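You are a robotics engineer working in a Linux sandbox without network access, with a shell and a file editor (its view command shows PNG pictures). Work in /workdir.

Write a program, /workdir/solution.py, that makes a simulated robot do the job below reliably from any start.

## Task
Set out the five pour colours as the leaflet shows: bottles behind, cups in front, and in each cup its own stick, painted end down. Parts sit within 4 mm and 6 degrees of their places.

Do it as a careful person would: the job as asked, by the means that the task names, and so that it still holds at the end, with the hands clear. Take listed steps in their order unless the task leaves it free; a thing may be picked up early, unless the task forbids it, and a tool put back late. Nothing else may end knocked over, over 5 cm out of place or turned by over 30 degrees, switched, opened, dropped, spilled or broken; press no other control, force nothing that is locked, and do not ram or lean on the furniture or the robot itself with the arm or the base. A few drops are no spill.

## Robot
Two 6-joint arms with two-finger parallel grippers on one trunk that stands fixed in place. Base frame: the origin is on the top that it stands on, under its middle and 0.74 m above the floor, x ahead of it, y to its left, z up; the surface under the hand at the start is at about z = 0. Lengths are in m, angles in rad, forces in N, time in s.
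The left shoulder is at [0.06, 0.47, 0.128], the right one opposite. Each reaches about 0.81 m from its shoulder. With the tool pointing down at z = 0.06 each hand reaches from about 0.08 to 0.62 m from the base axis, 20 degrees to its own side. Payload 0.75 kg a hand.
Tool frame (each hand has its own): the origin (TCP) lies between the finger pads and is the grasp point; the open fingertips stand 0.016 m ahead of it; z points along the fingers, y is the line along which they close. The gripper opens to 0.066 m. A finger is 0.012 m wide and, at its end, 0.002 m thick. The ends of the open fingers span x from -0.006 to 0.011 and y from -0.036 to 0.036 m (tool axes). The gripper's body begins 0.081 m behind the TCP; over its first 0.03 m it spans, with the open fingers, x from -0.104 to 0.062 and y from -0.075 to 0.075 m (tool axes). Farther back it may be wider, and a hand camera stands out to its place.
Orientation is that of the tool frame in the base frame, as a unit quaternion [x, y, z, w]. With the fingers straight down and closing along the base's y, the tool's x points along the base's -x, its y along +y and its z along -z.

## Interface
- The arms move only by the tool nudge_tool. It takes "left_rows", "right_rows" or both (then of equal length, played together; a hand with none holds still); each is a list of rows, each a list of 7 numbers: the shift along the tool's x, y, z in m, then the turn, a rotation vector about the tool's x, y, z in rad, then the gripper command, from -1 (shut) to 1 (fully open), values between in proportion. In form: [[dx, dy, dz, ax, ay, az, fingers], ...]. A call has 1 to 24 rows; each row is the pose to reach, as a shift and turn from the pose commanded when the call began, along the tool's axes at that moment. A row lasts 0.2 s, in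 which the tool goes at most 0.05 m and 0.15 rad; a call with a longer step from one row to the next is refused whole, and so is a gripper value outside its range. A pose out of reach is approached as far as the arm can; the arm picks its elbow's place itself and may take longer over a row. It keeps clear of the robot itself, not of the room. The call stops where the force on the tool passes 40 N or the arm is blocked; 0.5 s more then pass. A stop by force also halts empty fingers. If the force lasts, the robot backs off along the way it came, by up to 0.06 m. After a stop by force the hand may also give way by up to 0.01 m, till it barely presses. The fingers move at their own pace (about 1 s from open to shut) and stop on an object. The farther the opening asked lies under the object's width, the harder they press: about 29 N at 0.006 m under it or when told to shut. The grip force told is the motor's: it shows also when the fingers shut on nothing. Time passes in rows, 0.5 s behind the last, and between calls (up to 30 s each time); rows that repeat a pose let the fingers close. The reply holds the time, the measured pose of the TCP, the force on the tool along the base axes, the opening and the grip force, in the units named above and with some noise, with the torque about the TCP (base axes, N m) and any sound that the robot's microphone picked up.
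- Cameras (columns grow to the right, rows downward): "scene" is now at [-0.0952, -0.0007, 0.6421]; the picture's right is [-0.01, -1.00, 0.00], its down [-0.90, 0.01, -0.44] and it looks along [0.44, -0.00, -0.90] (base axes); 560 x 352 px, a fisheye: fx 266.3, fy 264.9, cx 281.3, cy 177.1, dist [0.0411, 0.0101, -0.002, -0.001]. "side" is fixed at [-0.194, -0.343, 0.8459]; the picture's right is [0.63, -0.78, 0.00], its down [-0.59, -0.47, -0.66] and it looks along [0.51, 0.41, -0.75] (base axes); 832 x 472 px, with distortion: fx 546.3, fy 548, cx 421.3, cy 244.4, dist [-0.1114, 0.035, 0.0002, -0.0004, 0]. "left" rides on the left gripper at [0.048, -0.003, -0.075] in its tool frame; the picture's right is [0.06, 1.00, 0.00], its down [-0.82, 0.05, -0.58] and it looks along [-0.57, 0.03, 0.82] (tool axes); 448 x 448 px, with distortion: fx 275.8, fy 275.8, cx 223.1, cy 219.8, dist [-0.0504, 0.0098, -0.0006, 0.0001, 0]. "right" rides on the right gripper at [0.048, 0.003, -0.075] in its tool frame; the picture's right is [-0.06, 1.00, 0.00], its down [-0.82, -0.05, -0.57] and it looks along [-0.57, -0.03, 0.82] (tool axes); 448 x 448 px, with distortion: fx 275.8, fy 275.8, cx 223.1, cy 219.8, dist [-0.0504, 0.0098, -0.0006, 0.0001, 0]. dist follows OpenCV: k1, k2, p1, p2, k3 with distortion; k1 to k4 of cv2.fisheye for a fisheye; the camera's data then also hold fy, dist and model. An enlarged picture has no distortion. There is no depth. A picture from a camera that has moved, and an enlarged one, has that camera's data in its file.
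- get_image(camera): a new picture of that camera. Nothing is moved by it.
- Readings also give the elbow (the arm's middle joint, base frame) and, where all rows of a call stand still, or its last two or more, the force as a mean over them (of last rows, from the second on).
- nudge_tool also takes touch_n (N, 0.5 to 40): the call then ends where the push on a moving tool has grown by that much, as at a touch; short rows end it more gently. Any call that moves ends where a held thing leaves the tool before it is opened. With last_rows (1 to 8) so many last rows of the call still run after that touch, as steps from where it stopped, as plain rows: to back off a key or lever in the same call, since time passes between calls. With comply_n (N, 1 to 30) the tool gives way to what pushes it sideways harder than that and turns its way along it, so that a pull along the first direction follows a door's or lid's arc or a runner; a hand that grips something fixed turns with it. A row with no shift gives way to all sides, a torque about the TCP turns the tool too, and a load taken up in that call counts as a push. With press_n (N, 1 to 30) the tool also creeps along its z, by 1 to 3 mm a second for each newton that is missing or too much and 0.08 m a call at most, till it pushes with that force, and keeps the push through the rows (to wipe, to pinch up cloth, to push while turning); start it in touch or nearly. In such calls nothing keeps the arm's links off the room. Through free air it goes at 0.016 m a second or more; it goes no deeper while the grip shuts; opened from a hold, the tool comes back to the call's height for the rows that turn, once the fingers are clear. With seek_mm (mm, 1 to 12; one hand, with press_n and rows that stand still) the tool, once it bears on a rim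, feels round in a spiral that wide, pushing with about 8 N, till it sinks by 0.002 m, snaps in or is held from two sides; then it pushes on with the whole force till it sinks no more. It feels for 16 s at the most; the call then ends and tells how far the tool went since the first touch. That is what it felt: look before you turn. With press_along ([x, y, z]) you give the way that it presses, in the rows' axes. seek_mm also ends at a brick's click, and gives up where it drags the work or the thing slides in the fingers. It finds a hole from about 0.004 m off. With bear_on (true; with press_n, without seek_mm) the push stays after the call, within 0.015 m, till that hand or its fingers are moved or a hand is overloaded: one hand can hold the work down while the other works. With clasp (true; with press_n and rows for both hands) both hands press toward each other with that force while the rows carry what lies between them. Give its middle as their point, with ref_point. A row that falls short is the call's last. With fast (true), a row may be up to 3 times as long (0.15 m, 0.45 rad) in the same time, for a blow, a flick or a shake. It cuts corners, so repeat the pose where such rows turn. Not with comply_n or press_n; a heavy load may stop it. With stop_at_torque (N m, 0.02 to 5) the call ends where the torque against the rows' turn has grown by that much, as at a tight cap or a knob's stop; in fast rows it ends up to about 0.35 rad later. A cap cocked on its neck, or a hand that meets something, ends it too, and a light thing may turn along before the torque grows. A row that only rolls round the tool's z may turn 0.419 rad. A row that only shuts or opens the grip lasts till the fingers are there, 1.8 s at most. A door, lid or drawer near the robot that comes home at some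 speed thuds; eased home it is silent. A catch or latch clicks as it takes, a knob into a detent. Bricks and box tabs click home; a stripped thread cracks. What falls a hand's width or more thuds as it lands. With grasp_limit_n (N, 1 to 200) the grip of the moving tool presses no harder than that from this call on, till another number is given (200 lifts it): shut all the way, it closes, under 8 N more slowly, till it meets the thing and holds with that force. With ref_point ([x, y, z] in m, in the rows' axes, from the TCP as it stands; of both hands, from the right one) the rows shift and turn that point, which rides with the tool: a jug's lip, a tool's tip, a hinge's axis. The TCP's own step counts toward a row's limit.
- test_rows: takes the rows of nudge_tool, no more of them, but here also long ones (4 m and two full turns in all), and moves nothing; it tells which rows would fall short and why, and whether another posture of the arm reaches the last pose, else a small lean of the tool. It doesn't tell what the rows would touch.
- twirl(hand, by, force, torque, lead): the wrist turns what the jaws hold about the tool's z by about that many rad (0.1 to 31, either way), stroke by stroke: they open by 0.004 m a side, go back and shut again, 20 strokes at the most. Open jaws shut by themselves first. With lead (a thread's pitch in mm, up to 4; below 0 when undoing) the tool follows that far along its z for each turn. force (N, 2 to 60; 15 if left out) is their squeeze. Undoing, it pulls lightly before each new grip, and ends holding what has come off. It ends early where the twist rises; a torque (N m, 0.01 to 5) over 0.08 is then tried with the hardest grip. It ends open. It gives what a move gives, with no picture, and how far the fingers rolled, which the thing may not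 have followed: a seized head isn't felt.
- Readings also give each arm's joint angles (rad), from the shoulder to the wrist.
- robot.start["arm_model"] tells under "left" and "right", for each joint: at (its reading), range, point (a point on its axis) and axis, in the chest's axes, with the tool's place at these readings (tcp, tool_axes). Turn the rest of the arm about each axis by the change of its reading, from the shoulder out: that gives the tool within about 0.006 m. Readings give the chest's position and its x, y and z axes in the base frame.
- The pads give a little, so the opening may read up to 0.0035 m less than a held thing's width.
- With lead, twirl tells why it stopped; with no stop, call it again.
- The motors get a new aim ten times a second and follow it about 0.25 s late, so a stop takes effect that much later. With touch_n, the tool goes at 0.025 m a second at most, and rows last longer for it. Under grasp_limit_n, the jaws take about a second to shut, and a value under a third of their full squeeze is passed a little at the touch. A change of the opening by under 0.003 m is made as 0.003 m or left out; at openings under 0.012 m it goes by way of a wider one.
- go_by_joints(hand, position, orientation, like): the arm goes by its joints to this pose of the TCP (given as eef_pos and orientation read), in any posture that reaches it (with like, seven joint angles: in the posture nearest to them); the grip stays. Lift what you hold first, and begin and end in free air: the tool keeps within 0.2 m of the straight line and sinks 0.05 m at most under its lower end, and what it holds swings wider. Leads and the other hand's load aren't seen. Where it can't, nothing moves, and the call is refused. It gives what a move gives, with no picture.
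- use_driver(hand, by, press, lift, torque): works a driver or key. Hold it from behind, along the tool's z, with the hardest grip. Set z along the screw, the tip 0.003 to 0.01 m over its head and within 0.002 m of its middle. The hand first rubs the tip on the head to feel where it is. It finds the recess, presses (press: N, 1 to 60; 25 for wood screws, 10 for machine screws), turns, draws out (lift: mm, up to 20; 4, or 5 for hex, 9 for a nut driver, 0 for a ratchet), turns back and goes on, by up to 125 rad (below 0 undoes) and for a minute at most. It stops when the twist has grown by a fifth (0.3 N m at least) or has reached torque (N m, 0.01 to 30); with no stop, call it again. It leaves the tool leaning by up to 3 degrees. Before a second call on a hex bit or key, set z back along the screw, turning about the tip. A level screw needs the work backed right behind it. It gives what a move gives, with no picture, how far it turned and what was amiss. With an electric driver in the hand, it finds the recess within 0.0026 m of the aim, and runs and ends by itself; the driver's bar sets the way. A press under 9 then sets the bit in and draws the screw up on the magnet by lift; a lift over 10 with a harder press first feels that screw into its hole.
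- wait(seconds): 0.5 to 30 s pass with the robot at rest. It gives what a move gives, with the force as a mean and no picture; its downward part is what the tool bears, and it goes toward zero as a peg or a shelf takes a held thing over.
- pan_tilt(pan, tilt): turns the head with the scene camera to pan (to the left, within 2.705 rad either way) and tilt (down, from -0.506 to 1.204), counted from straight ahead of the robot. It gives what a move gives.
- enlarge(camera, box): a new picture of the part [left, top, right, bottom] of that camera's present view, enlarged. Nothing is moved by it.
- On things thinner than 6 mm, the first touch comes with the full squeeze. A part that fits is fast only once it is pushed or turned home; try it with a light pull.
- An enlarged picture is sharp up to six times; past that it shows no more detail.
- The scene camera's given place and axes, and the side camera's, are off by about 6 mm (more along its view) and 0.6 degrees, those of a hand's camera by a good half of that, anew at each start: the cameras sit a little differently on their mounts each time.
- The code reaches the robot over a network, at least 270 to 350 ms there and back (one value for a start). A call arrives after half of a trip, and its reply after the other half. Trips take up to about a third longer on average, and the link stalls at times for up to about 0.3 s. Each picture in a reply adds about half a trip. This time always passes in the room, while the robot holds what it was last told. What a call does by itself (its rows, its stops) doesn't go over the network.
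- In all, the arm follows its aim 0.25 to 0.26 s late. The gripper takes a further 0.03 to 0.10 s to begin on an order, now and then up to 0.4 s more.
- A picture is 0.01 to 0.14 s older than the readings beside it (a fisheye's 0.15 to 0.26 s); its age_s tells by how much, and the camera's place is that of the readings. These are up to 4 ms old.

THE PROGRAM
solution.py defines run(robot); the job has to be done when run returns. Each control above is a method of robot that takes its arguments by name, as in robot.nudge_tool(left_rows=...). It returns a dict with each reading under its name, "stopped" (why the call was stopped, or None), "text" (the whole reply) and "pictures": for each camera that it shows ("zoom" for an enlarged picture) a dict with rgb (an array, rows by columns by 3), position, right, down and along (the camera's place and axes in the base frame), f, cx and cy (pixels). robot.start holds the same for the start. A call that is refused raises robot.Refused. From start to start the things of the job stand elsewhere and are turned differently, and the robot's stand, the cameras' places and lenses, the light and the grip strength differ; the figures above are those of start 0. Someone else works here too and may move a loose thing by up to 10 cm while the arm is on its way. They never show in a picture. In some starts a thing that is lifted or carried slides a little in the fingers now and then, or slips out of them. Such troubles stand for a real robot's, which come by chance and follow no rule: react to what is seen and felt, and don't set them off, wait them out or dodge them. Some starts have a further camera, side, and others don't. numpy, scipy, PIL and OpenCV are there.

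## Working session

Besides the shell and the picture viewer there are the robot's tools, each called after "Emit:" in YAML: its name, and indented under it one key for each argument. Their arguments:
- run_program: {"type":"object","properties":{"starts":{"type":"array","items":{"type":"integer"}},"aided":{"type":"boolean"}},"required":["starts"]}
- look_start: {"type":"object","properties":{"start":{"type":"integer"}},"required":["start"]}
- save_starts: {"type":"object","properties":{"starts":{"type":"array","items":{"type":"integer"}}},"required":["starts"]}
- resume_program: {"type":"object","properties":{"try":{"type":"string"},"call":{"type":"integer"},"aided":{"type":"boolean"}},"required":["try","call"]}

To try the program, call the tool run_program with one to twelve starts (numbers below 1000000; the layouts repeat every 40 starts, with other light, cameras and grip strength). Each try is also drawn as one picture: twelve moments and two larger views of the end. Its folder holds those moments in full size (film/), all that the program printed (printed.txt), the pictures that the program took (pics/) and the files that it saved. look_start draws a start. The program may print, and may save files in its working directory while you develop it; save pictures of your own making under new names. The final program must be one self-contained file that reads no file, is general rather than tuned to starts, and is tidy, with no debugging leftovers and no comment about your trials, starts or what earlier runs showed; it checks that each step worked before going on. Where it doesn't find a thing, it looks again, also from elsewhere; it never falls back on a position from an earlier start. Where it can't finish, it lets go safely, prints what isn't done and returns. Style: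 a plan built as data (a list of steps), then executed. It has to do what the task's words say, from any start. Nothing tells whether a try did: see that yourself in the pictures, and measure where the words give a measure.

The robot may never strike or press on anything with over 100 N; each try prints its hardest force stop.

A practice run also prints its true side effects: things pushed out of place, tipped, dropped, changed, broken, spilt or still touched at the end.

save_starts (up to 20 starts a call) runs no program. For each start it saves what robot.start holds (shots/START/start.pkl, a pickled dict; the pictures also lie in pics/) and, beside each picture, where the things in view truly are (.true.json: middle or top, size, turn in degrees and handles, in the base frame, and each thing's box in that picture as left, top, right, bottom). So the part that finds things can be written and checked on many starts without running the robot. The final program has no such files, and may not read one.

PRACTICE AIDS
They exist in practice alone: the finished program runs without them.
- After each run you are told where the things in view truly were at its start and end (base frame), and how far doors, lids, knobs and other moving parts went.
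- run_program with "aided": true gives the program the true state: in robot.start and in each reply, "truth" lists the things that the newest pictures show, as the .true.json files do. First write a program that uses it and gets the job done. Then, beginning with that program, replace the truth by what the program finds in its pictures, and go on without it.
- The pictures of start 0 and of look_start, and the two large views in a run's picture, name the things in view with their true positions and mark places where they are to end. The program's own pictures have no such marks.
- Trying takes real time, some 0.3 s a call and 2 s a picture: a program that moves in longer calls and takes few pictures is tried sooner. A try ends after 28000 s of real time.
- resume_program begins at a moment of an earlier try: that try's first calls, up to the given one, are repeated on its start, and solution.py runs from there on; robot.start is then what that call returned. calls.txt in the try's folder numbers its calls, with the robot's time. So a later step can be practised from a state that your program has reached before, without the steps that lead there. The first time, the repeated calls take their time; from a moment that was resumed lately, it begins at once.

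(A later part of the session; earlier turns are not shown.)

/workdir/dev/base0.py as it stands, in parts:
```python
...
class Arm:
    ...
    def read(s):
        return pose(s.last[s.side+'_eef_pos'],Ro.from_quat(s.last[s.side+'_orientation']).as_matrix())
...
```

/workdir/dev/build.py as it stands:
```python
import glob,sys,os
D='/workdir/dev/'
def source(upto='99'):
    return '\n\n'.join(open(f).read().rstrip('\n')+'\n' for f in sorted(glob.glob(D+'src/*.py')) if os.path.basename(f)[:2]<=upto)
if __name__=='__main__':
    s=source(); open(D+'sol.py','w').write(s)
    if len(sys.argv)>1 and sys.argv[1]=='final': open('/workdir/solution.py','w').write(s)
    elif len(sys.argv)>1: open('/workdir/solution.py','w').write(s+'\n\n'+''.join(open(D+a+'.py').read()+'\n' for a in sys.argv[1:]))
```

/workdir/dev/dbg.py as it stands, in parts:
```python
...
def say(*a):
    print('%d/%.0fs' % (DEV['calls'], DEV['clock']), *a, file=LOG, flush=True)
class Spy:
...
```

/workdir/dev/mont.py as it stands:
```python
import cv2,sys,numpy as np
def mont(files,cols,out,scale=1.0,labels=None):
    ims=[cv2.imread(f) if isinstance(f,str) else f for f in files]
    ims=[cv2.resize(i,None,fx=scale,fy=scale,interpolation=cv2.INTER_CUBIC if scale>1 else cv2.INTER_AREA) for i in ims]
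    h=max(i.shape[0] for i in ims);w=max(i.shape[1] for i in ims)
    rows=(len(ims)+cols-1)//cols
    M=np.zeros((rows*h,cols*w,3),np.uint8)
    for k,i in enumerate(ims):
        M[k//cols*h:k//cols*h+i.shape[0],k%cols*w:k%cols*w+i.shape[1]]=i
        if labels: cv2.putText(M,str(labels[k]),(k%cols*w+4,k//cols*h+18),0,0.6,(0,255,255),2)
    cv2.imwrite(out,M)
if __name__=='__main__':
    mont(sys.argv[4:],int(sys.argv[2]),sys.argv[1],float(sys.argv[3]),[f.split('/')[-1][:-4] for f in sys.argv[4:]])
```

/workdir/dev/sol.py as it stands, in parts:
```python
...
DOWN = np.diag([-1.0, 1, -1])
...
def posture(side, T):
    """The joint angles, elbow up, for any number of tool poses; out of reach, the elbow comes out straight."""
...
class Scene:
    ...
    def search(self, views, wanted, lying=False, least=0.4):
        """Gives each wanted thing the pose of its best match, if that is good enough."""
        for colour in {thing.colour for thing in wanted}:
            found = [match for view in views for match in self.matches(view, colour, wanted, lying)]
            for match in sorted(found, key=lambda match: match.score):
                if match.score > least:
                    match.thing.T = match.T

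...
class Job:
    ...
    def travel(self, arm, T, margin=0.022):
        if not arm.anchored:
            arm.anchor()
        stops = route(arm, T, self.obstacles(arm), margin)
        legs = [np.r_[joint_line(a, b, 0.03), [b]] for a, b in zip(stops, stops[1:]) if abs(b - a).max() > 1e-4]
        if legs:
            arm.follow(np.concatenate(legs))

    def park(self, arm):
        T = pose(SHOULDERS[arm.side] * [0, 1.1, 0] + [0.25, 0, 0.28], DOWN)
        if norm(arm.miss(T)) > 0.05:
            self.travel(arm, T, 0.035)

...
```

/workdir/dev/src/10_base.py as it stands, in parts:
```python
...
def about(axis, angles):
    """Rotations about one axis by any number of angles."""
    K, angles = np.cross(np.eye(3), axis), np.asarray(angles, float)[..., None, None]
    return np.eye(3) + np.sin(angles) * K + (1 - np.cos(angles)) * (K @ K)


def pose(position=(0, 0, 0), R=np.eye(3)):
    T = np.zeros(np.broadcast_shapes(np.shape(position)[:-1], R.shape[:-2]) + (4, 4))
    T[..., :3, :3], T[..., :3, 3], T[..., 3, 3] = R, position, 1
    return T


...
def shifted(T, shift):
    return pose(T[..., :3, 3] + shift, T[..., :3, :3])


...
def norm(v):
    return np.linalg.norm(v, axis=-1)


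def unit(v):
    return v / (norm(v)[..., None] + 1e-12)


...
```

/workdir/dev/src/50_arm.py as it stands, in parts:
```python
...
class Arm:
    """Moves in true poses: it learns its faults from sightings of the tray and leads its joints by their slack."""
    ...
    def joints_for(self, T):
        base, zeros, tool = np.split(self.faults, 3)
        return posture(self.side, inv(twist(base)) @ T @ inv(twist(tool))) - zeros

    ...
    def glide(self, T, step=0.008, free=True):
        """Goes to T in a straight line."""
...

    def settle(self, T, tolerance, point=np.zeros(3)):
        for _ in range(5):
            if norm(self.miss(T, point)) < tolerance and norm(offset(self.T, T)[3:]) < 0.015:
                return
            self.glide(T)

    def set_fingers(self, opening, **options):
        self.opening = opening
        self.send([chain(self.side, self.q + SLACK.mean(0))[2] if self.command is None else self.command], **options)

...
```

```bash
cd /workdir/runs; echo == 0; grep -B14 -A12 "does not go down" 011_start0/log.txt | cut -c1-140; echo == 2;  grep -B10 -A3 "does not go down" 011_start2/log.txt | cut -c1-140; echo == 9; grep -B6 "does not go down" 011_start9/log.txt | cut -c1-140; echo;  grep -B4 "gold cup is not" 011_start2/log.txt | cut -c1-140 | head -12
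```

```text
== 0
257/527s    hold True [ 0.8  0.4 -0.4 -3.7 -0.   0. ]
257/527s  PLACE left the copper bottle [342.9 319.8  12. ]
260/538s    travel left [344.  316.9 117.7] miss [ 0.4  0.9 -0.3  0.3 -7.7 -3.7]
261/538s    fit bottle_copper 82 0.65 moved [ 0.1  0.5  0.8  1.5 -3.7 -0.1] err [-2.   1.1 -0.8] tilt 0.8/0
261/538s    fit bottle_copper 82 0.65 moved [ 0.1  0.5  0.8  1.5 -3.7 -0.1] err [-2.   1.1 -0.8] tilt 0.8/0
261/538s    hold True [ 0.5  0.1  0.2 -0.1  8.7  0.1]
261/538s    fit tray_outline 102 0.58 moved [-0.2 -0.3 -0.6 -0.6 13.8 -0.5] 
261/538s    learn left True [-0.1  0.   0.3 -0.4 -1.3  0.5] [14, 8, -7, 13, 2, -19, -6, -9, 7, 90, 59, -96, 1, 0, -2, 1, 0, -1]
262/540s       glide l [ 1.  -0.3  2.4 -2.  -3.1  1. ] F [ 3.5 -1.2 -0.6] w 30.8
263/542s       glide l [ 0.5 -1.   2.1 -3.9 -2.3  2.7] F [ 0.9  0.7 -4.2] w 30.8
264/543s       glide l [ 0.1 -0.8  1.3 -4.  -2.  -2.1] F [ 1.6 -0.5 -3.5] w 30.8
265/545s       glide l [-0.7  0.9 -1.  -1.3  3.6  0.2] F [ 0.2 -0.4 -5.2] w 30.8
266/546s       glide l [ 0.2  0.3 -0.1  5.3  1.7  3.5] F [ 5.7 -4.9 -0.2] w 30.8
267/548s       glide l [-1.2  0.8 -7.2  7.4 12.   3.1] F [-2.3  0.8 16.5] w 30.8
267/548s TROUBLE the copper bottle does not go down
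269/553s       glide l [ 0.5 -1.1  1.4 -2.6 -3.  -2.4] F [ 0.3  0.  -4.1] w 30.8
269/553s   RECOVERED ['the copper bottle', 'None']
269/553s  PLACE left the copper bottle [342.9 319.8  12. ]
270/555s    travel left [344.3 317.8 119.6] miss [-0.1  0.1 -2.   3.6  0.1  6.1]
271/555s    fit bottle_copper 74 0.56 moved [  0.   -0.5   0.3 -10.    3.5   0.2] err [-1.7  1.1  0.3] tilt 1.5/1
271/555s    fit bottle_copper 69 0.52 moved [-0.2 -0.2  0.3 -5.2  7.1  0.1] err [-1.7  1.1  0.3] tilt 1.5/1
271/555s    hold True [ 1.7 -0.7 -0.4 12.9 24.5 -0.1]
271/555s    fit tray_outline 114 0.65 moved [ 0.2  0.1 -0.3  4.6  3.7 -0.7] 
271/555s    learn left True [-0.2  0.1 -0.  -1.7 -1.2  0.5] [14, 8, -7, 13, 2, -19, -5, -10, 8, 90, 58, -95, 1, 0, -2, 2, -1, -1]
272/557s       glide l [-0.  -0.4  1.2  3.7 -6.4  4.4] F [ 5.7 -4.1 -0.8] w 30.8
273/559s       glide l [ 0.3  0.3  0.3 -1.8 -2.5  1.2] F [ 1.8 -0.6 -3.6] w 30.8
274/560s       glide l [-1.  -1.2 -0.5 -0.6  3.4 -0.6] F [ 4.3 -2.9 -1.9] w 30.8
== 2
72/166s    fit bottle_violet 76 0.55 moved [ 0.8  0.3 -0.1  5.  -9.1  0. ] err [-1.8 -1.4  0.5] tilt 0.3/1
72/166s    hold True [ 0.3 -0.3 -0.   3.5  5.1 -0.7]
72/166s    fit tray_outline 135 0.63 moved [ 0.6  1.6 -0.9 11.5  1.3  8.5] 
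72/166s    learn right True [ 0.  -0.4  0.2  0.2 -1.2 -2.2] [-6, 5, 0, -1, 1, -2, 1, -3, 0, -7, -41, 1, 1, 0, -1, 2, 5, 0]
73/168s       glide r [ 0.5  0.6  4.8 10.   1.6 -5.7] F [3.4 6.9 1.2] w 30.9
74/170s       glide r [-0.6 -0.4 -1.6  3.1  4.   3.3] F [-4.  -6.7 -3.6] w 30.9
75/171s       glide r [-0.1 -0.5 -1.6 -0.3 -2.8  7.2] F [3.5 7.2 2. ] w 30.9
76/172s       glide r [ 0.5  1.2  7.7  9.4 -5.9 -1.8] F [-3.  -4.1 -2.6] w 30.9
77/174s       glide r [ 0.8  0.3  3.9  4.6 -1.8 -1.7] F [ 2.7  3.7 -2.5] w 30.9
78/176s       glide r [ -0.4  -1.6  -8.7 -14.8   7.7  -0.2] F [ 4.5 10.1  6.1] w 30.9
78/176s TROUBLE the violet bottle does not go down
80/180s       glide r [-0.4 -0.   2.8  4.7 -4.5  2.1] F [ -7.3 -11.8  -4.4] w 30.9
80/180s   RECOVERED ['None', 'the violet bottle']
80/180s  PLACE right the violet bottle [334.1  54.1  12. ]
== 9
114/237s       glide r [-0.7 -0.1  4.6 -0.9  0.7 -4.8] F [1.5 1.4 2.2] w 30.9
115/238s       glide r [-0.5  0.3  3.6 -0.5 -1.4  4.4] F [ 0.2 -0.1 -4.7] w 30.9
116/240s       glide r [-0.8 -1.3 -0.9 -5.6  0.6  0.5] F [ 2.7  3.7 -3.2] w 30.9
117/241s       glide r [ 2.2  0.3  0.5  6.9 -2.1 -5.8] F [ 1.1  1.3 -2.9] w 30.9
118/242s       glide r [-0.6 -0.6 -2.7  0.5  1.4  1.7] F [ 1.2  3.6 -1.1] w 30.9
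119/244s       glide r [ -2.5  -3.4  -9.2 -18.2  12.1  -0.3] F [ 2.3  3.6 15. ] w 30.9
119/244s TROUBLE the berry bottle does not go down
--
273/526s       glide l [-0.7 -1.1 -0.1 -1.3 -1.8 -1.6] F [ 6.  -3.4 -0.6] w 30.8
274/528s       glide l [ 0.3 -0.3  0.4 -1.2 -1.6 -1.5] F [ 3.4 -2.3 -0.6] w 30.8
275/529s       glide l [-2.1  2.7 -1.9 11.3 10.2 -1.5] F [ 0.1  0.2 -2.5] w 30.8
276/531s       glide l [ 3.5 -1.2  4.  -8.  -7.  -1. ] F [ 2.3 -2.9  0.1] w 30.8
277/532s       glide l [ 1.8 -0.5  0.1 -8.4 -2.4  6.3] F [ 0.9  0.  -2.9] w 30.8
278/534s       glide l [-2.9  1.8 -8.7  9.7 10.3  4.5] F [-2.4  2.  13.5] w 30.9
278/534s TROUBLE the copper bottle does not go down

243/487s STEP Step(kind='cup', colour='gold', column=4) real 348
244/487s  PICK left the gold cup tilt 20 [226.4 461.    0. ] err [-0.2  1.7 -0. ] tilt 0.0/0
247/498s    travel left [228.4 475.4 107.5] miss [  0.6  -0.4  -1.5 -10.5  11.7  -2.1]
249/498s    fit cup_gold 90 0.64 moved [ 0.3  2.1  1.3  5.9 -4.2 -0. ] err [-0.   0.5  1.3] tilt 0.4/0
249/498s TROUBLE the gold cup is not where it was
--
260/514s   LOCATE lost []
261/514s  PICK left the gold cup tilt 20 [226.6 461.1   0. ] err [-0.1  1.7 -0. ] tilt 0.0/0
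263/521s    travel left [230.  476.7 108. ] miss [-1.  -1.6 -2.  -3.6 12.  -8.1]
265/521s    fit cup_gold 90 0.63 moved [ 1.1  2.   1.4  4.1 -3.6 -0. ] err [-0.1  0.6  1.4] tilt 0.3/0
265/521s TROUBLE the gold cup is not where it was
--
```

```bash
cd /workdir/runs; sed -n '/STEP.*stick.*violet/,/STEP.*copper/p' 011_start0/log.txt | cut -c1-140 | head -30; echo == 6; sed -n '/STEP.*stick.*violet/,/STEP.*copper/p' 011_start6/log.txt | cut -c1-140 | head -70; ls 011_start2/fits | grep -E "^(24|25|26)"
```

```text
440/878s STEP Step(kind='stick', colour='violet', column=2) real 624
441/878s  PICK right the violet stick tilt 58 [ 470.9 -111.8    6. ] err [ 2.1  0.8 -0. ] tilt 0.0/3
443/886s    travel left [250.9 517.  280.3] miss [-0.9 -0.  -0.3 -1.6  5.1  3.3]
444/886s    fit stick_violet 54 0.98 moved [ -1.4   3.4   0.3  49.   13.8 -26.2] err [-1.5  0.4  0.2] tilt 2.9/3
446/894s    travel right [ 466.6 -159.7   94.7] miss [ 0.2  0.1 -0.6  0.3  2.8 -6.5]
449/897s       glide r [ 0.1  0.9 -0.6  0.3 -1.8  1. ] F [-5.9 -1.9  1.8] w 24.8
450/900s       glide r [ 0.5 -0.3  0.6  1.7 -1.7  2. ] F [-5.8 -2.6  1.7] w 24.8
451/902s    fingers right 0.9 29.3 [-5.5 -3.1  1.1]
452/904s       glide r [ -1.    1.6  11.4   9.8 -17.    2.4] F [ 0.3  0.5 -4.8] w 1.2
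454/904s    fit stick_violet 47 0.90 moved [-1.9  0.8 -2.7  0.8 19.  -2.5] err [-1.1 -0.4  0.2] tilt 5.2/5
454/904s    fit stick_violet 49 0.91 moved [-1.8 -0.1  0.9  2.6 19.2 -2.1] err [-1.  -0.4  0.1] tilt 5.2/5
454/904s    hold True [  2.    1.9   3.6  -6.9 -40.3  17.9]
454/904s  HANDOVER right
454/904s TROUBLE the hands find no place to pass the violet stick
456/907s    fit stick_violet 53 0.96 moved [-2.   0.1  0.9  0.1 20.8 -2. ] err [-1.4 -0.3 -0.7] tilt 5.2/5
456/907s    fit stick_violet 53 0.96 moved [-2.  -0.   0.6 -0.1 20.4 -2.1] err [-1.4 -0.3 -0.7] tilt 5.1/5
456/907s    hold True [0.8 0.2 0.1 2.1 0.5 3.5]
457/910s       glide r [ -1.7   1.6  11.6  13.  -16.8   7.2] F [-0.8  0.5 -5.2] w 1.2
457/910s   RECOVERED ['None', 'the violet stick']
457/910s  HANDOVER right
457/910s TROUBLE the hands find no place to pass the violet stick
459/913s    fit stick_violet 54 0.98 moved [-1.2  0.3  0.1  8.6 13.3 -0.4] err [-1.3  0.   0.1] tilt 4.7/4
459/913s    fit stick_violet 54 0.98 moved [-1.2  0.3  0.1  8.6 13.3 -0.4] err [-1.3  0.   0.1] tilt 4.7/4
459/913s    hold True [-0.3 -0.8 -0.3  4.7  1.9 -5.2]
460/916s       glide r [ -2.3   0.6  11.2  13.4 -21.3   6.1] F [ 0.4  0.2 -4.9] w 1.2
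460/916s   RECOVERED ['None', 'the violet stick']
460/916s  HANDOVER right
460/916s TROUBLE the hands find no place to pass the violet stick
462/918s    fit stick_violet 54 0.96 moved [-1.3 -0.3  0.2 -0.3 13.9 -1. ] err [-0.8  0.2 -0.3] tilt 4.9/5
462/918s    fit stick_violet 54 0.96 moved [-1.3 -0.3  0.2 -0.3 13.9 -1. ] err [-0.8  0.2 -0.3] tilt 4.9/5
== 6
403/798s STEP Step(kind='stick', colour='violet', column=2) real 587
404/798s  PICK right the violet stick tilt 58 [ 450.9 -168.     6. ] err [-0.2  1.2  0. ] tilt 0.0/3
406/806s    travel left [247.4 516.1 285.6] miss [ 2.6  0.9 -5.6 -4.2 16.7  4. ]
407/806s    fit stick_violet 55 1.00 moved [ -1.9   4.3   0.3  49.8  15.2 -46.9] err [-1.4  0.6  0.3] tilt 3.0/3
409/814s    travel right [ 446.4 -216.8   94.2] miss [ 1.8  0.8 -0.1  6.1 -0.4 -4.5]
412/817s       glide r [ 0.4  0.1  0.8 -2.3 -0.7 -7. ] F [-5.5 -1.7  1.1] w 25.6
413/820s       glide r [-0.4 -0.7  0.  -0.7 -4.1  6.8] F [-4.8 -1.5  1. ] w 25.6
414/822s    fingers right 0.8 32.6 [-5.1 -1.8  1.7]
415/824s       glide r [  0.5   0.8  11.6   9.1 -15.8   0.4] F [ 1.3  1.3 -5. ] w 1.1
417/824s    fit stick_violet 52 0.93 moved [-1.8  0.9  0.5 13.4 18.  -5.8] err [-1.6 -0.4  0.7] tilt 4.4/4
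417/824s    fit stick_violet 52 0.93 moved [-1.8  0.7  0.6  9.5 17.6 -5.6] err [-1.6 -0.4  0.6] tilt 4.3/4
417/824s    hold True [ -0.7   1.9   1.   -4.4 -22.6  18.9]
417/824s  HANDOVER right
420/839s    travel right [160.1  88.3 122.3] miss [ 1.5 -0.2  1.2 -1.3 -1.  -5.4]
421/839s    fit stick_violet 32 0.71 moved [ -1.5  -0.7   2.3 -14.3   7.6  -1.3] err [-1.2 -0.3  0.9] tilt 0.3/1
421/839s    fit stick_violet 41 0.75 moved [ -0.7  -0.8   1.4 -14.5  -3.2  -0.2] err [-1.1 -0.2 -1. ] tilt 0.9/1
421/839s    hold True [-0.8 -0.2 -0.8  4.1  0.2 -4.1]
424/848s    travel left [147.8 113.3 213.1] miss [ 0.3 -0.3 -0.2 -2.7 -4.7 -3. ]
426/851s       glide l [-0.3  0.2  0.7  4.8  1.6 -4.1] F [-0.5  0.5  2.5] w 25.9
427/853s       glide l [ 0.8  0.4 -0.5 -4.9 -1.6 -1.3] F [-0.2 -0.4  3. ] w 25.9
428/854s       glide l [-0.3  0.   1.1 -3.4 -2.9 -0.7] F [-0.8 -2.   3. ] w 25.9
429/856s       glide l [ 1.1  0.   2.1 -1.6 -4.6 -2.9] F [ 1.  -2.2  1. ] w 25.9
430/857s       glide l [-1.2 -1.3  2.4 -7.5  2.3 -0.7] F [ 0.6 -0.5 -1.9] w 25.9
431/859s       glide l [ 0.7  1.3 -0.4  3.   2.9 -0.2] F [ 0.3  0.4 -3.7] w 25.9
432/860s       glide l [ 1.1  0.5  1.   1.5 -6.8 -2. ] F [ 1.7 -5.4  0.3] w 25.9
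434/863s    fingers left 0.8 33.3 [ 1.6 -5.6  0.8]
435/864s    fingers right 30.1 0.1 [-0.1  0.6  0.1]
436/866s       glide r [ 1.7 -3.  10.9 16.4 -6.1 -0.9] F [ 2.8  8.9 -2.3] w 30.1
437/866s    fit stick_violet 44 0.92 moved [-0.5 -0.8  0.8 -7.1  0.1  0.7] err [-1.3 -0.5  1.8] tilt 0.3/1
437/866s    fit stick_violet 44 0.92 moved [-0.5 -0.6  1.7 -7.  -0.2  0.8] err [-1.3 -0.5  1.7] tilt 0.3/1
437/866s    hold True [ 1.6 -0.8 -2.   2.2  3.4 -2. ]
440/877s    travel right [ 244.7 -515.5  284.8] miss [ 5.3 -1.5 -4.8  7.5 17.3 -3.3]
440/877s  PLACE left the violet stick [255.2  91.5  16. ]
442/883s    travel left [254.8 149.2 192.1] miss [ 0.7 -0.1  0.7  0.3 -2.8 -2.3]
444/883s    fit stick_violet 19 0.37 moved [  0.6  -0.7  -0.2  -1.6 -25.7  -2.1] err [-2.3  0.4  3.1] tilt 25.0/24
444/883s    fit stick_violet 15 0.29 moved [  0.1  -2.9  -4.   -3.5 -23.6  -5.1] err [-2.5  0.4  3.7] tilt 25.1/24
444/883s    hold True [  0.2   0.2  -0.3   5.2 -12.4  11.6]
444/883s    fit tray_outline 115 0.69 moved [ 1.2  0.1 -0.  -0.8  3.1  6.9] 
444/883s    learn left True [-0.3  0.2  0.2 -0.  -0.1  0.1] [-4, 3, -2, 2, -5, -1, -3, 4, 0, 20, 7, -46, 1, 0, -1, -2, -4, 0]
445/886s       glide l [ 0.  -0.2  0.4 -2.1  2.8  1.9] F [-2.   4.5 -1.7] w 0.8
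446/888s       glide l [-0.4 -0.5  0.6 -1.4 -2.3 -1. ] F [-0.7  1.  -1.9] w 0.8
447/889s       glide l [-0.6 -0.8 -0.5 -3.3 -2.4 -1.6] F [ 0.7  0.3 -4.4] w 0.8
448/891s       glide l [-0.4 -0.3 -0.6  1.9 -2.5 -4.4] F [ 2.7 -5.5  1.4] w 0.8
449/892s       glide l [0.7 1.  0.2 0.7 3.7 6.7] F [-0.2 -1.5  3.1] w 0.8
450/895s       glide l [-0.3 -0.8 -1.   3.6  3.6 -1.1] F [ 0.1 -0.3  3.7] w 0.8
451/898s       glide l [-1.6  0.4 -3.1 11.3  8.  -0.2] F [-0.2  2.5  6.6] w 0.8
452/900s    fingers left 29.8 0.0 [ 0.   0.3 -2.2]
453/902s       glide l [-0.7  0.2 -1.4  2.2  1.5 -2. ] F [ 2.4 -2.6 -3.3] w 29.8
454/902s STEP Step(kind='stick', colour='copper', column=0) real 683
243_bottle_copper.jpg
249_cup_gold.jpg
265_cup_gold.jpg
```

```bash
cd /workdir/runs; grep -A8 "STEP.*cup.*berry" 011_start0/log.txt | cut -c1-140; grep -B6 -A3 "berry stick is not" 011_start9/log.txt | cut -c1-140;  python3 - <<'E'
import re,glob,numpy as np
# lateral misses of the glide before entry and the entry glide
for f in sorted(glob.glob('011_start*/log.txt')):
    L=open(f).read().split('\n'); out=[]
    for i,l in enumerate(L):
        if ' PLACE' in l and 'bottle' in l and '12. ]' in l:
            g=[]
            for m in L[i+1:]:
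                if 'glide' in m: g.append([float(x) for x in re.search(r'\[(.*?)\]',m).group(1).split()][:3])
                if 'fingers' in m: g=g[:-1]; ok='ok'; break
                if 'TROUBLE' in m: ok='HIT'; break
            print(f[:10],l.split()[2],ok,len(g),g[-3:])
E
cd /workdir/dev; python3 mont.py /tmp/m.png 4 0.5 /workdir/runs/011_start2/fits/249_cup_gold.jpg /workdir/runs/011_start9/fits/626*.jpg /workdir/runs/011_start6/fits/{421,437,444}_stick*.jpg /workdir/runs/011_start6/pics/*.png 2>&1 | tail -1; ls /workdir/runs/011_start6/pics | wc -l
```

```text
304/620s STEP Step(kind='cup', colour='berry', column=3) real 433
305/620s  PICK left the berry cup tilt 10 [168.3 324.6   0. ] err [-0.1  0.8  0. ] tilt 0.0/0
308/631s    travel left [165.4 329.4 112.9] miss [ 0.1  0.1 -5.1 23.9 16.5  4.9]
310/631s   REVIEW [('the berry cup', 'err [-0.4 -0.2  0. ] tilt 0.0/0')]
310/631s TROUBLE the berry cup is not where it was
312/637s       glide l [ 0.8 -1.5  1.2 -6.9 -5.   2.3] F [-0.3 -1.1 -2.9] w 66.0
312/637s   RECOVERED ['None', 'None']
313/637s  PICK left the berry cup tilt 10 [134.5 238.4   0. ] err [-0.4 -0.2  0. ] tilt 0.0/0
314/641s    travel left [132.1 244.1 107.8] miss [ 0.3 -0.4  0.   6.1  3.9  1.1]
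622/1119s   REVIEW [('the gold stick', '')]
622/1119s TROUBLE the gold stick is not where it was
624/1125s       glide r [-0.4 -0.9  1.1 -1.  -0.5  1.6] F [ -4.3 -13.2  -5.5] w 30.3
624/1125s   RECOVERED ['None', 'None']
625/1125s  PICK right the berry stick tilt 45 [458.9 -98.1   6. ] err [-0.3 -0.4 -0. ] tilt 0.0/3
626/1125s    fit stick_berry 14 0.25 moved [ -1.1  -3.6   0.1 -35.2   9.7 -12.6] err [-0.9  1.   0.1] tilt 2.1/3
626/1125s TROUBLE the berry stick is not where it was
627/1128s   RECOVERED ['None', 'None']
630/1139s    travel right [ 245.9 -516.   284.2] miss [ 4.1 -1.  -4.2  7.1 20.9 -0.9]
637/1144s   LOCATE lost []
011_start0 left ok 6 [[-0.8, -0.4, -0.5], [-1.4, 0.1, -1.4], [0.5, 0.5, 0.2]]
011_start0 right ok 10 [[0.1, -0.4, 0.6], [-0.5, -0.1, 0.1], [0.2, 0.5, 1.6]]
011_start0 left ok 6 [[0.6, -0.4, -0.9], [0.5, -1.0, 0.3], [-0.6, 0.7, -0.9]]
011_start0 right ok 6 [[0.6, 0.1, 2.8], [0.1, -0.1, -1.2], [-0.1, 0.4, 1.8]]
011_start0 left HIT 6 [[-0.7, 0.9, -1.0], [0.2, 0.3, -0.1], [-1.2, 0.8, -7.2]]
011_start0 left ok 6 [[0.0, 0.4, -0.0], [0.9, -0.4, 0.9], [0.7, -0.4, -0.2]]
011_start2 right HIT 6 [[0.5, 1.2, 7.7], [0.8, 0.3, 3.9], [-0.4, -1.6, -8.7]]
011_start2 right ok 6 [[1.5, -0.8, -2.0], [0.0, 0.7, 4.0], [-1.1, -0.1, 0.1]]
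011_start2 right ok 6 [[0.8, -0.1, 1.7], [0.7, -0.1, 0.1], [0.3, -0.6, 0.4]]
011_start2 left ok 4 [[-0.1, -0.6, 1.5], [0.0, -0.4, -0.4], [0.9, -0.1, -0.3]]
011_start2 right ok 6 [[0.1, 0.4, -1.1], [0.1, 0.5, 1.4], [-0.6, 0.4, 0.6]]
011_start2 left ok 2 [[-0.4, 0.1, 0.4], [0.3, -0.1, -1.3]]
011_start6 right ok 11 [[0.8, 0.9, 3.1], [0.0, 0.4, 2.3], [-0.1, 0.3, 8.2]]
011_start6 right ok 4 [[-0.0, 0.4, 5.3], [-0.0, -0.4, 0.3], [0.8, -0.6, -0.6]]
011_start6 left ok 6 [[-0.2, 0.6, -0.5], [0.0, 0.2, -0.4], [0.4, -0.6, -4.0]]
011_start6 right ok 6 [[-0.1, 0.1, 1.6], [0.0, -0.2, -0.3], [-0.2, -0.1, -0.5]]
011_start6 left ok 6 [[0.3, -0.3, -0.5], [-0.9, 0.2, 0.1], [-0.3, 0.8, -2.1]]
011_start9 right ok 6 [[1.2, 1.7, 5.3], [-0.2, 1.5, 2.0], [-0.4, 0.4, 1.8]]
011_start9 right HIT 11 [[2.2, 0.3, 0.5], [-0.6, -0.6, -2.7], [-2.5, -3.4, -9.2]]
011_start9 right ok 6 [[0.7, -0.4, 1.0], [0.3, -0.1, 2.1], [0.8, -0.5, 0.5]]
011_start9 left ok 6 [[-0.8, -1.4, -1.9], [0.7, -1.2, 0.5], [0.6, 0.3, -1.5]]
011_start9 right ok 6 [[1.0, -2.3, -0.6], [-0.4, -0.3, 0.1], [0.7, 1.3, 0.8]]
011_start9 left HIT 6 [[3.5, -1.2, 4.0], [1.8, -0.5, 0.1], [-2.9, 1.8, -8.7]]
011_start9 left ok 8 [[-0.2, 1.0, -0.4], [-0.3, -0.4, 0.5], [0.5, -0.9, 1.5]]
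310
```

```bash
cd /workdir/dev; python3 - <<'E'
p='src/50_arm.py'; s=open(p).read()
old=s[s.index("    def settle(self"):s.index("    def set_fingers")]
new='''    def settle(self, T, onward, tolerance, point=np.zeros(3)):
        """Comes to T, again and again if need be, with every joint running as it will in going on by onward."""
        goal = self.joints_for(T)
        run = self.joints_for(shifted(T, 0.008 * unit(onward))) - goal
        back = goal - np.copysign(np.maximum(abs(run), 0.004), run)
        for _ in range(4):
            self.follow([back, back, *np.linspace(back, goal, 4)[1:]])
            miss = self.miss(T, point)
            if norm(np.cross(miss, unit(onward))) < tolerance and norm(miss) < 3 * tolerance:
                return

'''
s=s.replace(old,new); open(p,'w').write(s)
E
cat > exp1.py <<'E'
def run(robot):
    import pickle
    robot=Spy(robot); job=Job(robot); D=[]
    _fo=Arm.follow
    def follow(s,path,free=True):
        q0,sl=s.q,s.slack.copy(); _fo(s,path,free)
        D.append(dict(side=s.side,q0=q0,path=np.array(path),slack=sl,aim=posture(s.side,s.command),q=s.q,clock=DEV['clock'],tag=DEV.get('tag')))
    Arm.follow=follow
    for arm in job.arms:
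        sg=1 if arm.side=='left' else -1
        for (x,y,t) in [(0.33,0.3,0),(0.33,0.1,0.0),(0.33,-0.1,0.5),(0.26,-0.05,0.2),(0.13,0,0),(0.45,0.2,0.0),(0.25,0.5,0)]:
            y*=sg; yaw=np.arctan2(y-.47*sg,x-.06)
            T=pose([x,y,0.2],about(Z,yaw)@about(Y,-t)@DOWN); foot=np.array([0,0,0.07]); DEV['tag']='travel'
            job.travel(arm,shifted(T,0.012*Z)); DEV['tag']='settle'
            for k in range(3):
                goal=arm.joints_for(T); run=arm.joints_for(shifted(T,-0.008*Z))-goal; back=goal-np.copysign(np.maximum(abs(run),0.004),run)
                arm.follow([back,back,*np.linspace(back,goal,4)[1:]]); say('  settle',arm.miss(T,foot)*1e3,(goal-arm.q)*1e3)
            DEV['tag']='down'
            for dz in (0.006,0.014,0.03):
                arm.glide(shifted(T,-dz*Z),0.004,free=False); say('  down',arm.miss(shifted(T,-dz*Z),foot)*1e3)
        job.park(arm)
    pickle.dump(D,open('follow.pkl','wb'))
E
python3 build.py dbg exp1
```

```text
(no output)
```

Emit:
run_program:
  starts: [2,9]

```text
start 2: the program ran to its end; ended at 238 s after 108 calls; force stops 0; side effects: none; picture: runs/012_start2/film.png
truly, at the start (base frame, m): sealed copper bottle middle [0.203, -0.34, 0.052], turned 21.0 degrees; copper class cup middle [0.418, 0.33, 0.035], turned -74.0 degrees; copper tipped stick middle [0.455, -0.183, 0.063], turned -90.0 degrees; sealed teal bottle middle [0.527, -0.343, 0.052], turned 82.0 degrees; teal class cup middle [0.368, 0.487, 0.035], turned 11.0 degrees; teal tipped stick middle [0.455, -0.063, 0.063], turned -90.0 degrees; sealed violet bottle middle [0.359, -0.224, 0.052], turned -71.0 degrees; violet class cup middle [0.469, 0.201, 0.035], turned 164.0 degrees; violet tipped stick middle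 [0.455, -0.223, 0.063], turned -90.0 degrees; sealed berry bottle middle [0.204, -0.224, 0.052], turned -75.0 degrees; berry class cup middle [0.194, 0.311, 0.035], turned 41.0 degrees; berry tipped stick middle [0.455, -0.098, 0.063], turned -90.0 degrees; sealed gold bottle middle [0.32, -0.315, 0.052], turned -111.0 degrees; gold class cup middle [0.223, 0.455, 0.035], turned 176.0 degrees; gold tipped stick middle [0.455, -0.143, 0.063], turned -90.0 degrees; colours leaflet middle [0.643, 0.237, 0.133], turned -88.0 degrees
truly, at the end (base frame, m): sealed copper bottle middle [0.203, -0.34, 0.052], turned 21.0 degrees; copper class cup middle [0.418, 0.33, 0.035], turned -74.0 degrees; copper tipped stick middle [0.455, -0.183, 0.063], turned -90.0 degrees; sealed teal bottle middle [0.527, -0.343, 0.052], turned 82.0 degrees; teal class cup middle [0.368, 0.487, 0.035], turned 11.0 degrees; teal tipped stick middle [0.455, -0.063, 0.063], turned -90.0 degrees; sealed violet bottle middle [0.359, -0.224, 0.052], turned -71.0 degrees; violet class cup middle [0.469, 0.201, 0.035], turned 164.0 degrees; violet tipped stick middle [0.455, -0.223, 0.063], turned -90.0 degrees; sealed berry bottle middle [0.204, -0.224, 0.052], turned -75.0 degrees; berry class cup middle [0.194, 0.311, 0.035], turned 41.0 degrees; berry tipped stick middle [0.455, -0.098, 0.063], turned -90.0 degrees; sealed gold bottle middle [0.32, -0.315, 0.052], turned -111.0 degrees; gold class cup middle [0.223, 0.455, 0.035], turned 176.0 degrees; gold tipped stick middle [0.455, -0.143, 0.063], turned -90.0 degrees

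start 9: the program ran to its end; ended at 239 s after 109 calls; force stops 0; side effects: none; picture: runs/012_start9/film.png
truly, at the start (base frame, m): sealed copper bottle middle [0.237, -0.332, 0.052], turned 143.0 degrees; copper class cup middle [0.436, 0.351, 0.035], turned -89.0 degrees; copper tipped stick middle [0.455, -0.183, 0.063], turned -90.0 degrees; sealed teal bottle middle [0.527, -0.285, 0.052], turned 113.0 degrees; teal class cup middle [0.485, 0.44, 0.035], turned -53.0 degrees; teal tipped stick middle [0.455, -0.063, 0.063], turned -90.0 degrees; sealed violet bottle middle [0.397, -0.216, 0.052], turned -88.0 degrees; violet class cup middle [0.501, 0.214, 0.035], turned 86.0 degrees; violet tipped stick middle [0.455, -0.223, 0.063], turned -90.0 degrees; sealed berry bottle middle [0.282, -0.203, 0.052], turned -56.0 degrees; berry class cup middle [0.358, 0.326, 0.035], turned 104.0 degrees; berry tipped stick middle [0.455, -0.098, 0.063], turned -90.0 degrees; sealed gold bottle middle [0.336, -0.358, 0.052], turned -43.0 degrees; gold class cup middle [0.193, 0.343, 0.035], turned -160.0 degrees; gold tipped stick middle [0.455, -0.143, 0.063], turned -90.0 degrees; kitchen roll middle [0.72, 0.6, 0.115], turned -70.0 degrees
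truly, at the end (base frame, m): sealed copper bottle middle [0.237, -0.332, 0.052], turned 143.0 degrees; copper class cup middle [0.436, 0.351, 0.035], turned -89.0 degrees; copper tipped stick middle [0.455, -0.183, 0.063], turned -90.0 degrees; sealed teal bottle middle [0.527, -0.285, 0.052], turned 113.0 degrees; teal class cup middle [0.485, 0.44, 0.035], turned -53.0 degrees; teal tipped stick middle [0.455, -0.063, 0.063], turned -90.0 degrees; sealed violet bottle middle [0.397, -0.216, 0.052], turned -88.0 degrees; violet class cup middle [0.501, 0.214, 0.035], turned 86.0 degrees; violet tipped stick middle [0.455, -0.223, 0.063], turned -90.0 degrees; sealed berry bottle middle [0.282, -0.203, 0.052], turned -56.0 degrees; berry class cup middle [0.358, 0.326, 0.035], turned 104.0 degrees; berry tipped stick middle [0.455, -0.098, 0.063], turned -90.0 degrees; sealed gold bottle middle [0.336, -0.358, 0.052], turned -43.0 degrees; gold class cup middle [0.193, 0.343, 0.035], turned -160.0 degrees; gold tipped stick middle [0.455, -0.143, 0.063], turned -90.0 degrees
```

```bash
cd /workdir/runs; for s in 2 9; do grep -E "settle|down" 012_start$s/log.txt | sed 's/^[^ ]* *//; s/settle //; s/down //; s/\] \[.*/]/' | tr -s ' ' | paste - - - - - - ; echo; done; grep settle 012_start9/log.txt | head -21 | cut -c10-
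```

```text
[ 1. -0.1 0.4]	[-0.3 -1.3 0.8]	[-0.3 0.3 -0.7]	[0.5 1.4 0.5]	[ 0.3 0.3 -0. ]	[0.1 0.7 0.3]
[1.3 0.8 3.4]	[ 0.4 -0.1 -0.2]	[-0.5 0.1 -0. ]	[ 0. 0.2 -3. ]	[-0. -0.5 -1. ]	[-0.1 -0.2 -2.1]
[-0.3 1.1 5.4]	[-0.3 0.4 5.7]	[-0.4 -1.3 3.8]	[-1.4 0.4 2.2]	[-1.7 0.1 1.3]	[-1.7 -0. 0.6]
[-0.2 2. 0.3]	[ 0.3 -0.2 -0.4]	[-0.4 0.1 3.3]	[ 0. -0.8 2.4]	[-0.2 -0.7 2.7]	[-0.4 -0.7 3.1]
[-0.2 -0.8 -0.2]	[-0. -0.1 -0.3]	[ 0.2 -0.1 -3. ]	[-0. 1.1 -2.3]	[0.4 0.4 0.2]	[-0.2 0. -1. ]
[0.1 0. 0.9]	[-0.1 -0.1 1. ]	[ 0.2 -0.2 -0.9]	[-0.3 -0.1 2.8]	[-0.3 -0.3 2.7]	[-1.4 0.3 0.7]
[-1.1 1.1 -1.2]	[-0.1 0.5 0.1]	[-0.7 -0.4 0.1]	[ 0.6 -0.8 1.1]	[ 0.8 -2.3 1. ]	[ 0.2 -1.3 0.1]
[-0.4 -0.1 -0.8]	[-0.4 1.1 1.8]	[ 0.5 -0.2 -0.4]	[ 0. -0.5 -0.5]	[ 0. 0. -0.6]	[-0.4 -0.9 -0.8]
[-0.3 -0.2 3.1]	[ 0.9 -0.4 2. ]	[-0.8 1.1 -0.2]	[ 0.1 -0.4 -1.2]	[ 0.1 -0.4 -2. ]	[ 0.1 -0.6 1.1]
[-1.2 -0.5 5. ]	[-0. -0.7 -1.7]	[-0.3 -0.3 4.2]	[ 1. -0.5 3.4]	[-0.2 0.1 3.8]	[0.5 0.2 3.4]
[-1.6 0.6 5.3]	[ 0.3 -0.6 -0.2]	[0. 0.7 1.5]	[ 1.3 -0.8 0.6]	[-0.5 -0.2 0.6]	[ 0.4 -0.5 -1.4]
[-2.2 0.5 1.2]	[ 0.3 -0.2 -1.6]	[ 0.2 -0.4 -0. ]	[ 0.3 -0. 1.6]	[0.3 0.3 0.9]	[ 0.4 -0.1 -1. ]
[-0.4 -0.5 0.7]	[0.6 0.2 0.3]	[-0.4 0. -5.3]	[0.3 0.2 0.3]	[0.5 0.3 1.2]	[1.3 0.2 1.4]
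[-1.7 -0.1 -1.7]	[-0.1 -0.7 -0.9]	[0.9 0.2 0.3]	[-0.6 0.2 -0.6]	[-0.7 0.1 -0.8]	[-0.9 0.1 0.2]

[ 1.3 -0.7 -0.4]	[-1.6 0.9 0.2]	[ 0.1 -0.5 -0.9]	[0.7 0.3 0.8]	[ 0.3 0.5 -0. ]	[0. 0.5 0.3]
[1.6 0.3 5.1]	[-1. 0.4 0.4]	[ 0. -0.3 0.3]	[ 1. 0.6 -1.3]	[ 1.2 0.2 -0.5]	[0.3 0.6 2.3]
[ 0.9 -2.8 7.8]	[ 0.5 -0.2 6.2]	[1.3 1.5 2.2]	[-0.9 -0.3 2.1]	[-0.9 -1. 1.4]	[ 0.1 0.4 -0.7]
[ 0.9 0.7 -4.5]	[-1.6 0.8 5.8]	[ 0.6 -2.4 1.1]	[ 0.5 -0.1 1.5]	[-1.3 0.8 5. ]	[0.7 2.1 0.5]
[ 0.3 -1.8 2.4]	[-0.3 0.1 0.1]	[ 1.1 -0.8 1.9]	[-0.7 0.4 4.6]	[ 0.6 -0.5 -0.3]	[ 0.6 -0.1 -1.7]
[ 0.5 -0.2 0.7]	[-1.7 0.1 -1.7]	[1.1 0.2 1.4]	[-1. -1.6 0.2]	[1.9 1.5 1.8]	[-0.4 -1.1 -0.1]
[ 1. -0.6 0.3]	[ 0.1 -0.4 1.1]	[ 1.1 0.2 -0.9]	[-1.1 0.5 -0.1]	[-1. -0.7 -1.7]	[ 0.3 -0.3 0.2]
[-1.2 0.5 1.4]	[ 0.8 -1.3 -2.4]	[0.4 0.3 1.7]	[-1. -0.9 -0.7]	[-0.3 -0.1 -0.2]	[-0.2 0.4 -0.3]
[ 0.3 -1.9 0.9]	[-1.4 1.7 2.1]	[0.6 0.1 0.3]	[ 0.8 -0.5 2. ]	[0.3 0.4 2. ]	[-1.2 -0.2 -0.4]
[1.3 0. 6.2]	[-1.2 -0. 4.9]	[ 0.3 -0.8 -3.5]	[-1.4 -0.3 8.4]	[ 1.5 -0.5 7.4]	[0.5 0.3 7.1]
[-2. -0.6 5.9]	[-0.2 -0.5 5.1]	[0.8 0.3 5. ]	[0.1 0.1 0.5]	[-0.5 0.1 -0.9]	[-0.6 0. 1. ]
[ 0.1 -1.7 -3.6]	[-1. -0.4 -1.6]	[ 1.3 0.2 -2.2]	[ 0.2 -0.4 2.2]	[ 0.7 -0.6 -0.3]	[ 0.7 -1.2 -0.8]
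[-0.7 1.3 4. ]	[ 1.4 -0.8 0.9]	[-1.3 0. -3.2]	[ 1.4 -1.3 1.9]	[1. 0.5 3.2]	[-0.5 -0.2 -2.3]
[-1.2 0.3 -4.5]	[-0.4 -1.3 0.5]	[0.6 1.5 0.4]	[-1.4 0.1 -0.7]	[-0.3 0.7 -0.4]	[-1.1 0.1 -0.5]

ttle [ 1.3 -0.7 -0.4] [-1.1 -0.1  1.4  1.7 -7.1 -0.7]
ettle [-1.6  0.9  0.2] [-0.6 -0.3 -0.4  0.3  7.   0. ]
ettle [ 0.1 -0.5 -0.9] [-1.2  1.5  1.5  0.  -2.9 -0.5]
settle [1.6 0.3 5.1] [ 2.7 -8.1 -4.6  1.   2.   0.6]
settle [-1.   0.4  0.4] [-1.2 -3.5  4.   0.  -0.5 -3.4]
settle [ 0.  -0.3  0.3] [-0.8 -0.9  0.4  0.9 -1.3  1.6]
settle [ 0.9 -2.8  7.8] [  1.9 -12.3   6.1  -6.2 -17.    1.4]
settle [ 0.5 -0.2  6.2] [-0.6 -4.4 -9.4  2.8  5.4 -2. ]
settle [1.3 1.5 2.2] [ 0.7 -0.9 -6.2  5.3  8.1  0.9]
settle [ 0.9  0.7 -4.5] [  0.4  -5.5  24.9   2.9 -18.1  -1.7]
settle [-1.6  0.8  5.8] [ -1.1  -4.9 -10.8  -2.3  13.5   1.8]
settle [ 0.6 -2.4  1.1] [-0.5  2.6 -6.8 -0.2 -4.  -1.9]
settle [ 0.3 -1.8  2.4] [ -1.4   4.8 -15.7   2.6   7.8  -1.8]
settle [-0.3  0.1  0.1] [-1.9 -7.3 11.3  2.4 -9.8 -1. ]
settle [ 1.1 -0.8  1.9] [  2.    4.5 -13.5   0.    9.   -0.1]
settle [ 0.5 -0.2  0.7] [ 1.  -0.5 -1.5 -1.3 -0.5  3.5]
settle [-1.7  0.1 -1.7] [-0.4 -5.1 13.8 -2.5 -7.4  1.9]
settle [1.1 0.2 1.4] [ 2.4  0.8 -5.9 -1.3  2.6 -1.4]
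 settle [ 1.  -0.6  0.3] [-4.2  4.9 -4.1  0.2  1.2 -2.6]
 settle [ 0.1 -0.4  1.1] [ 0.8 -2.  -2.4 -2.1  2.6  6.4]
 settle [ 1.1  0.2 -0.9] [-3.3  9.6 -3.1  2.5 -0.7 -5.9]
```

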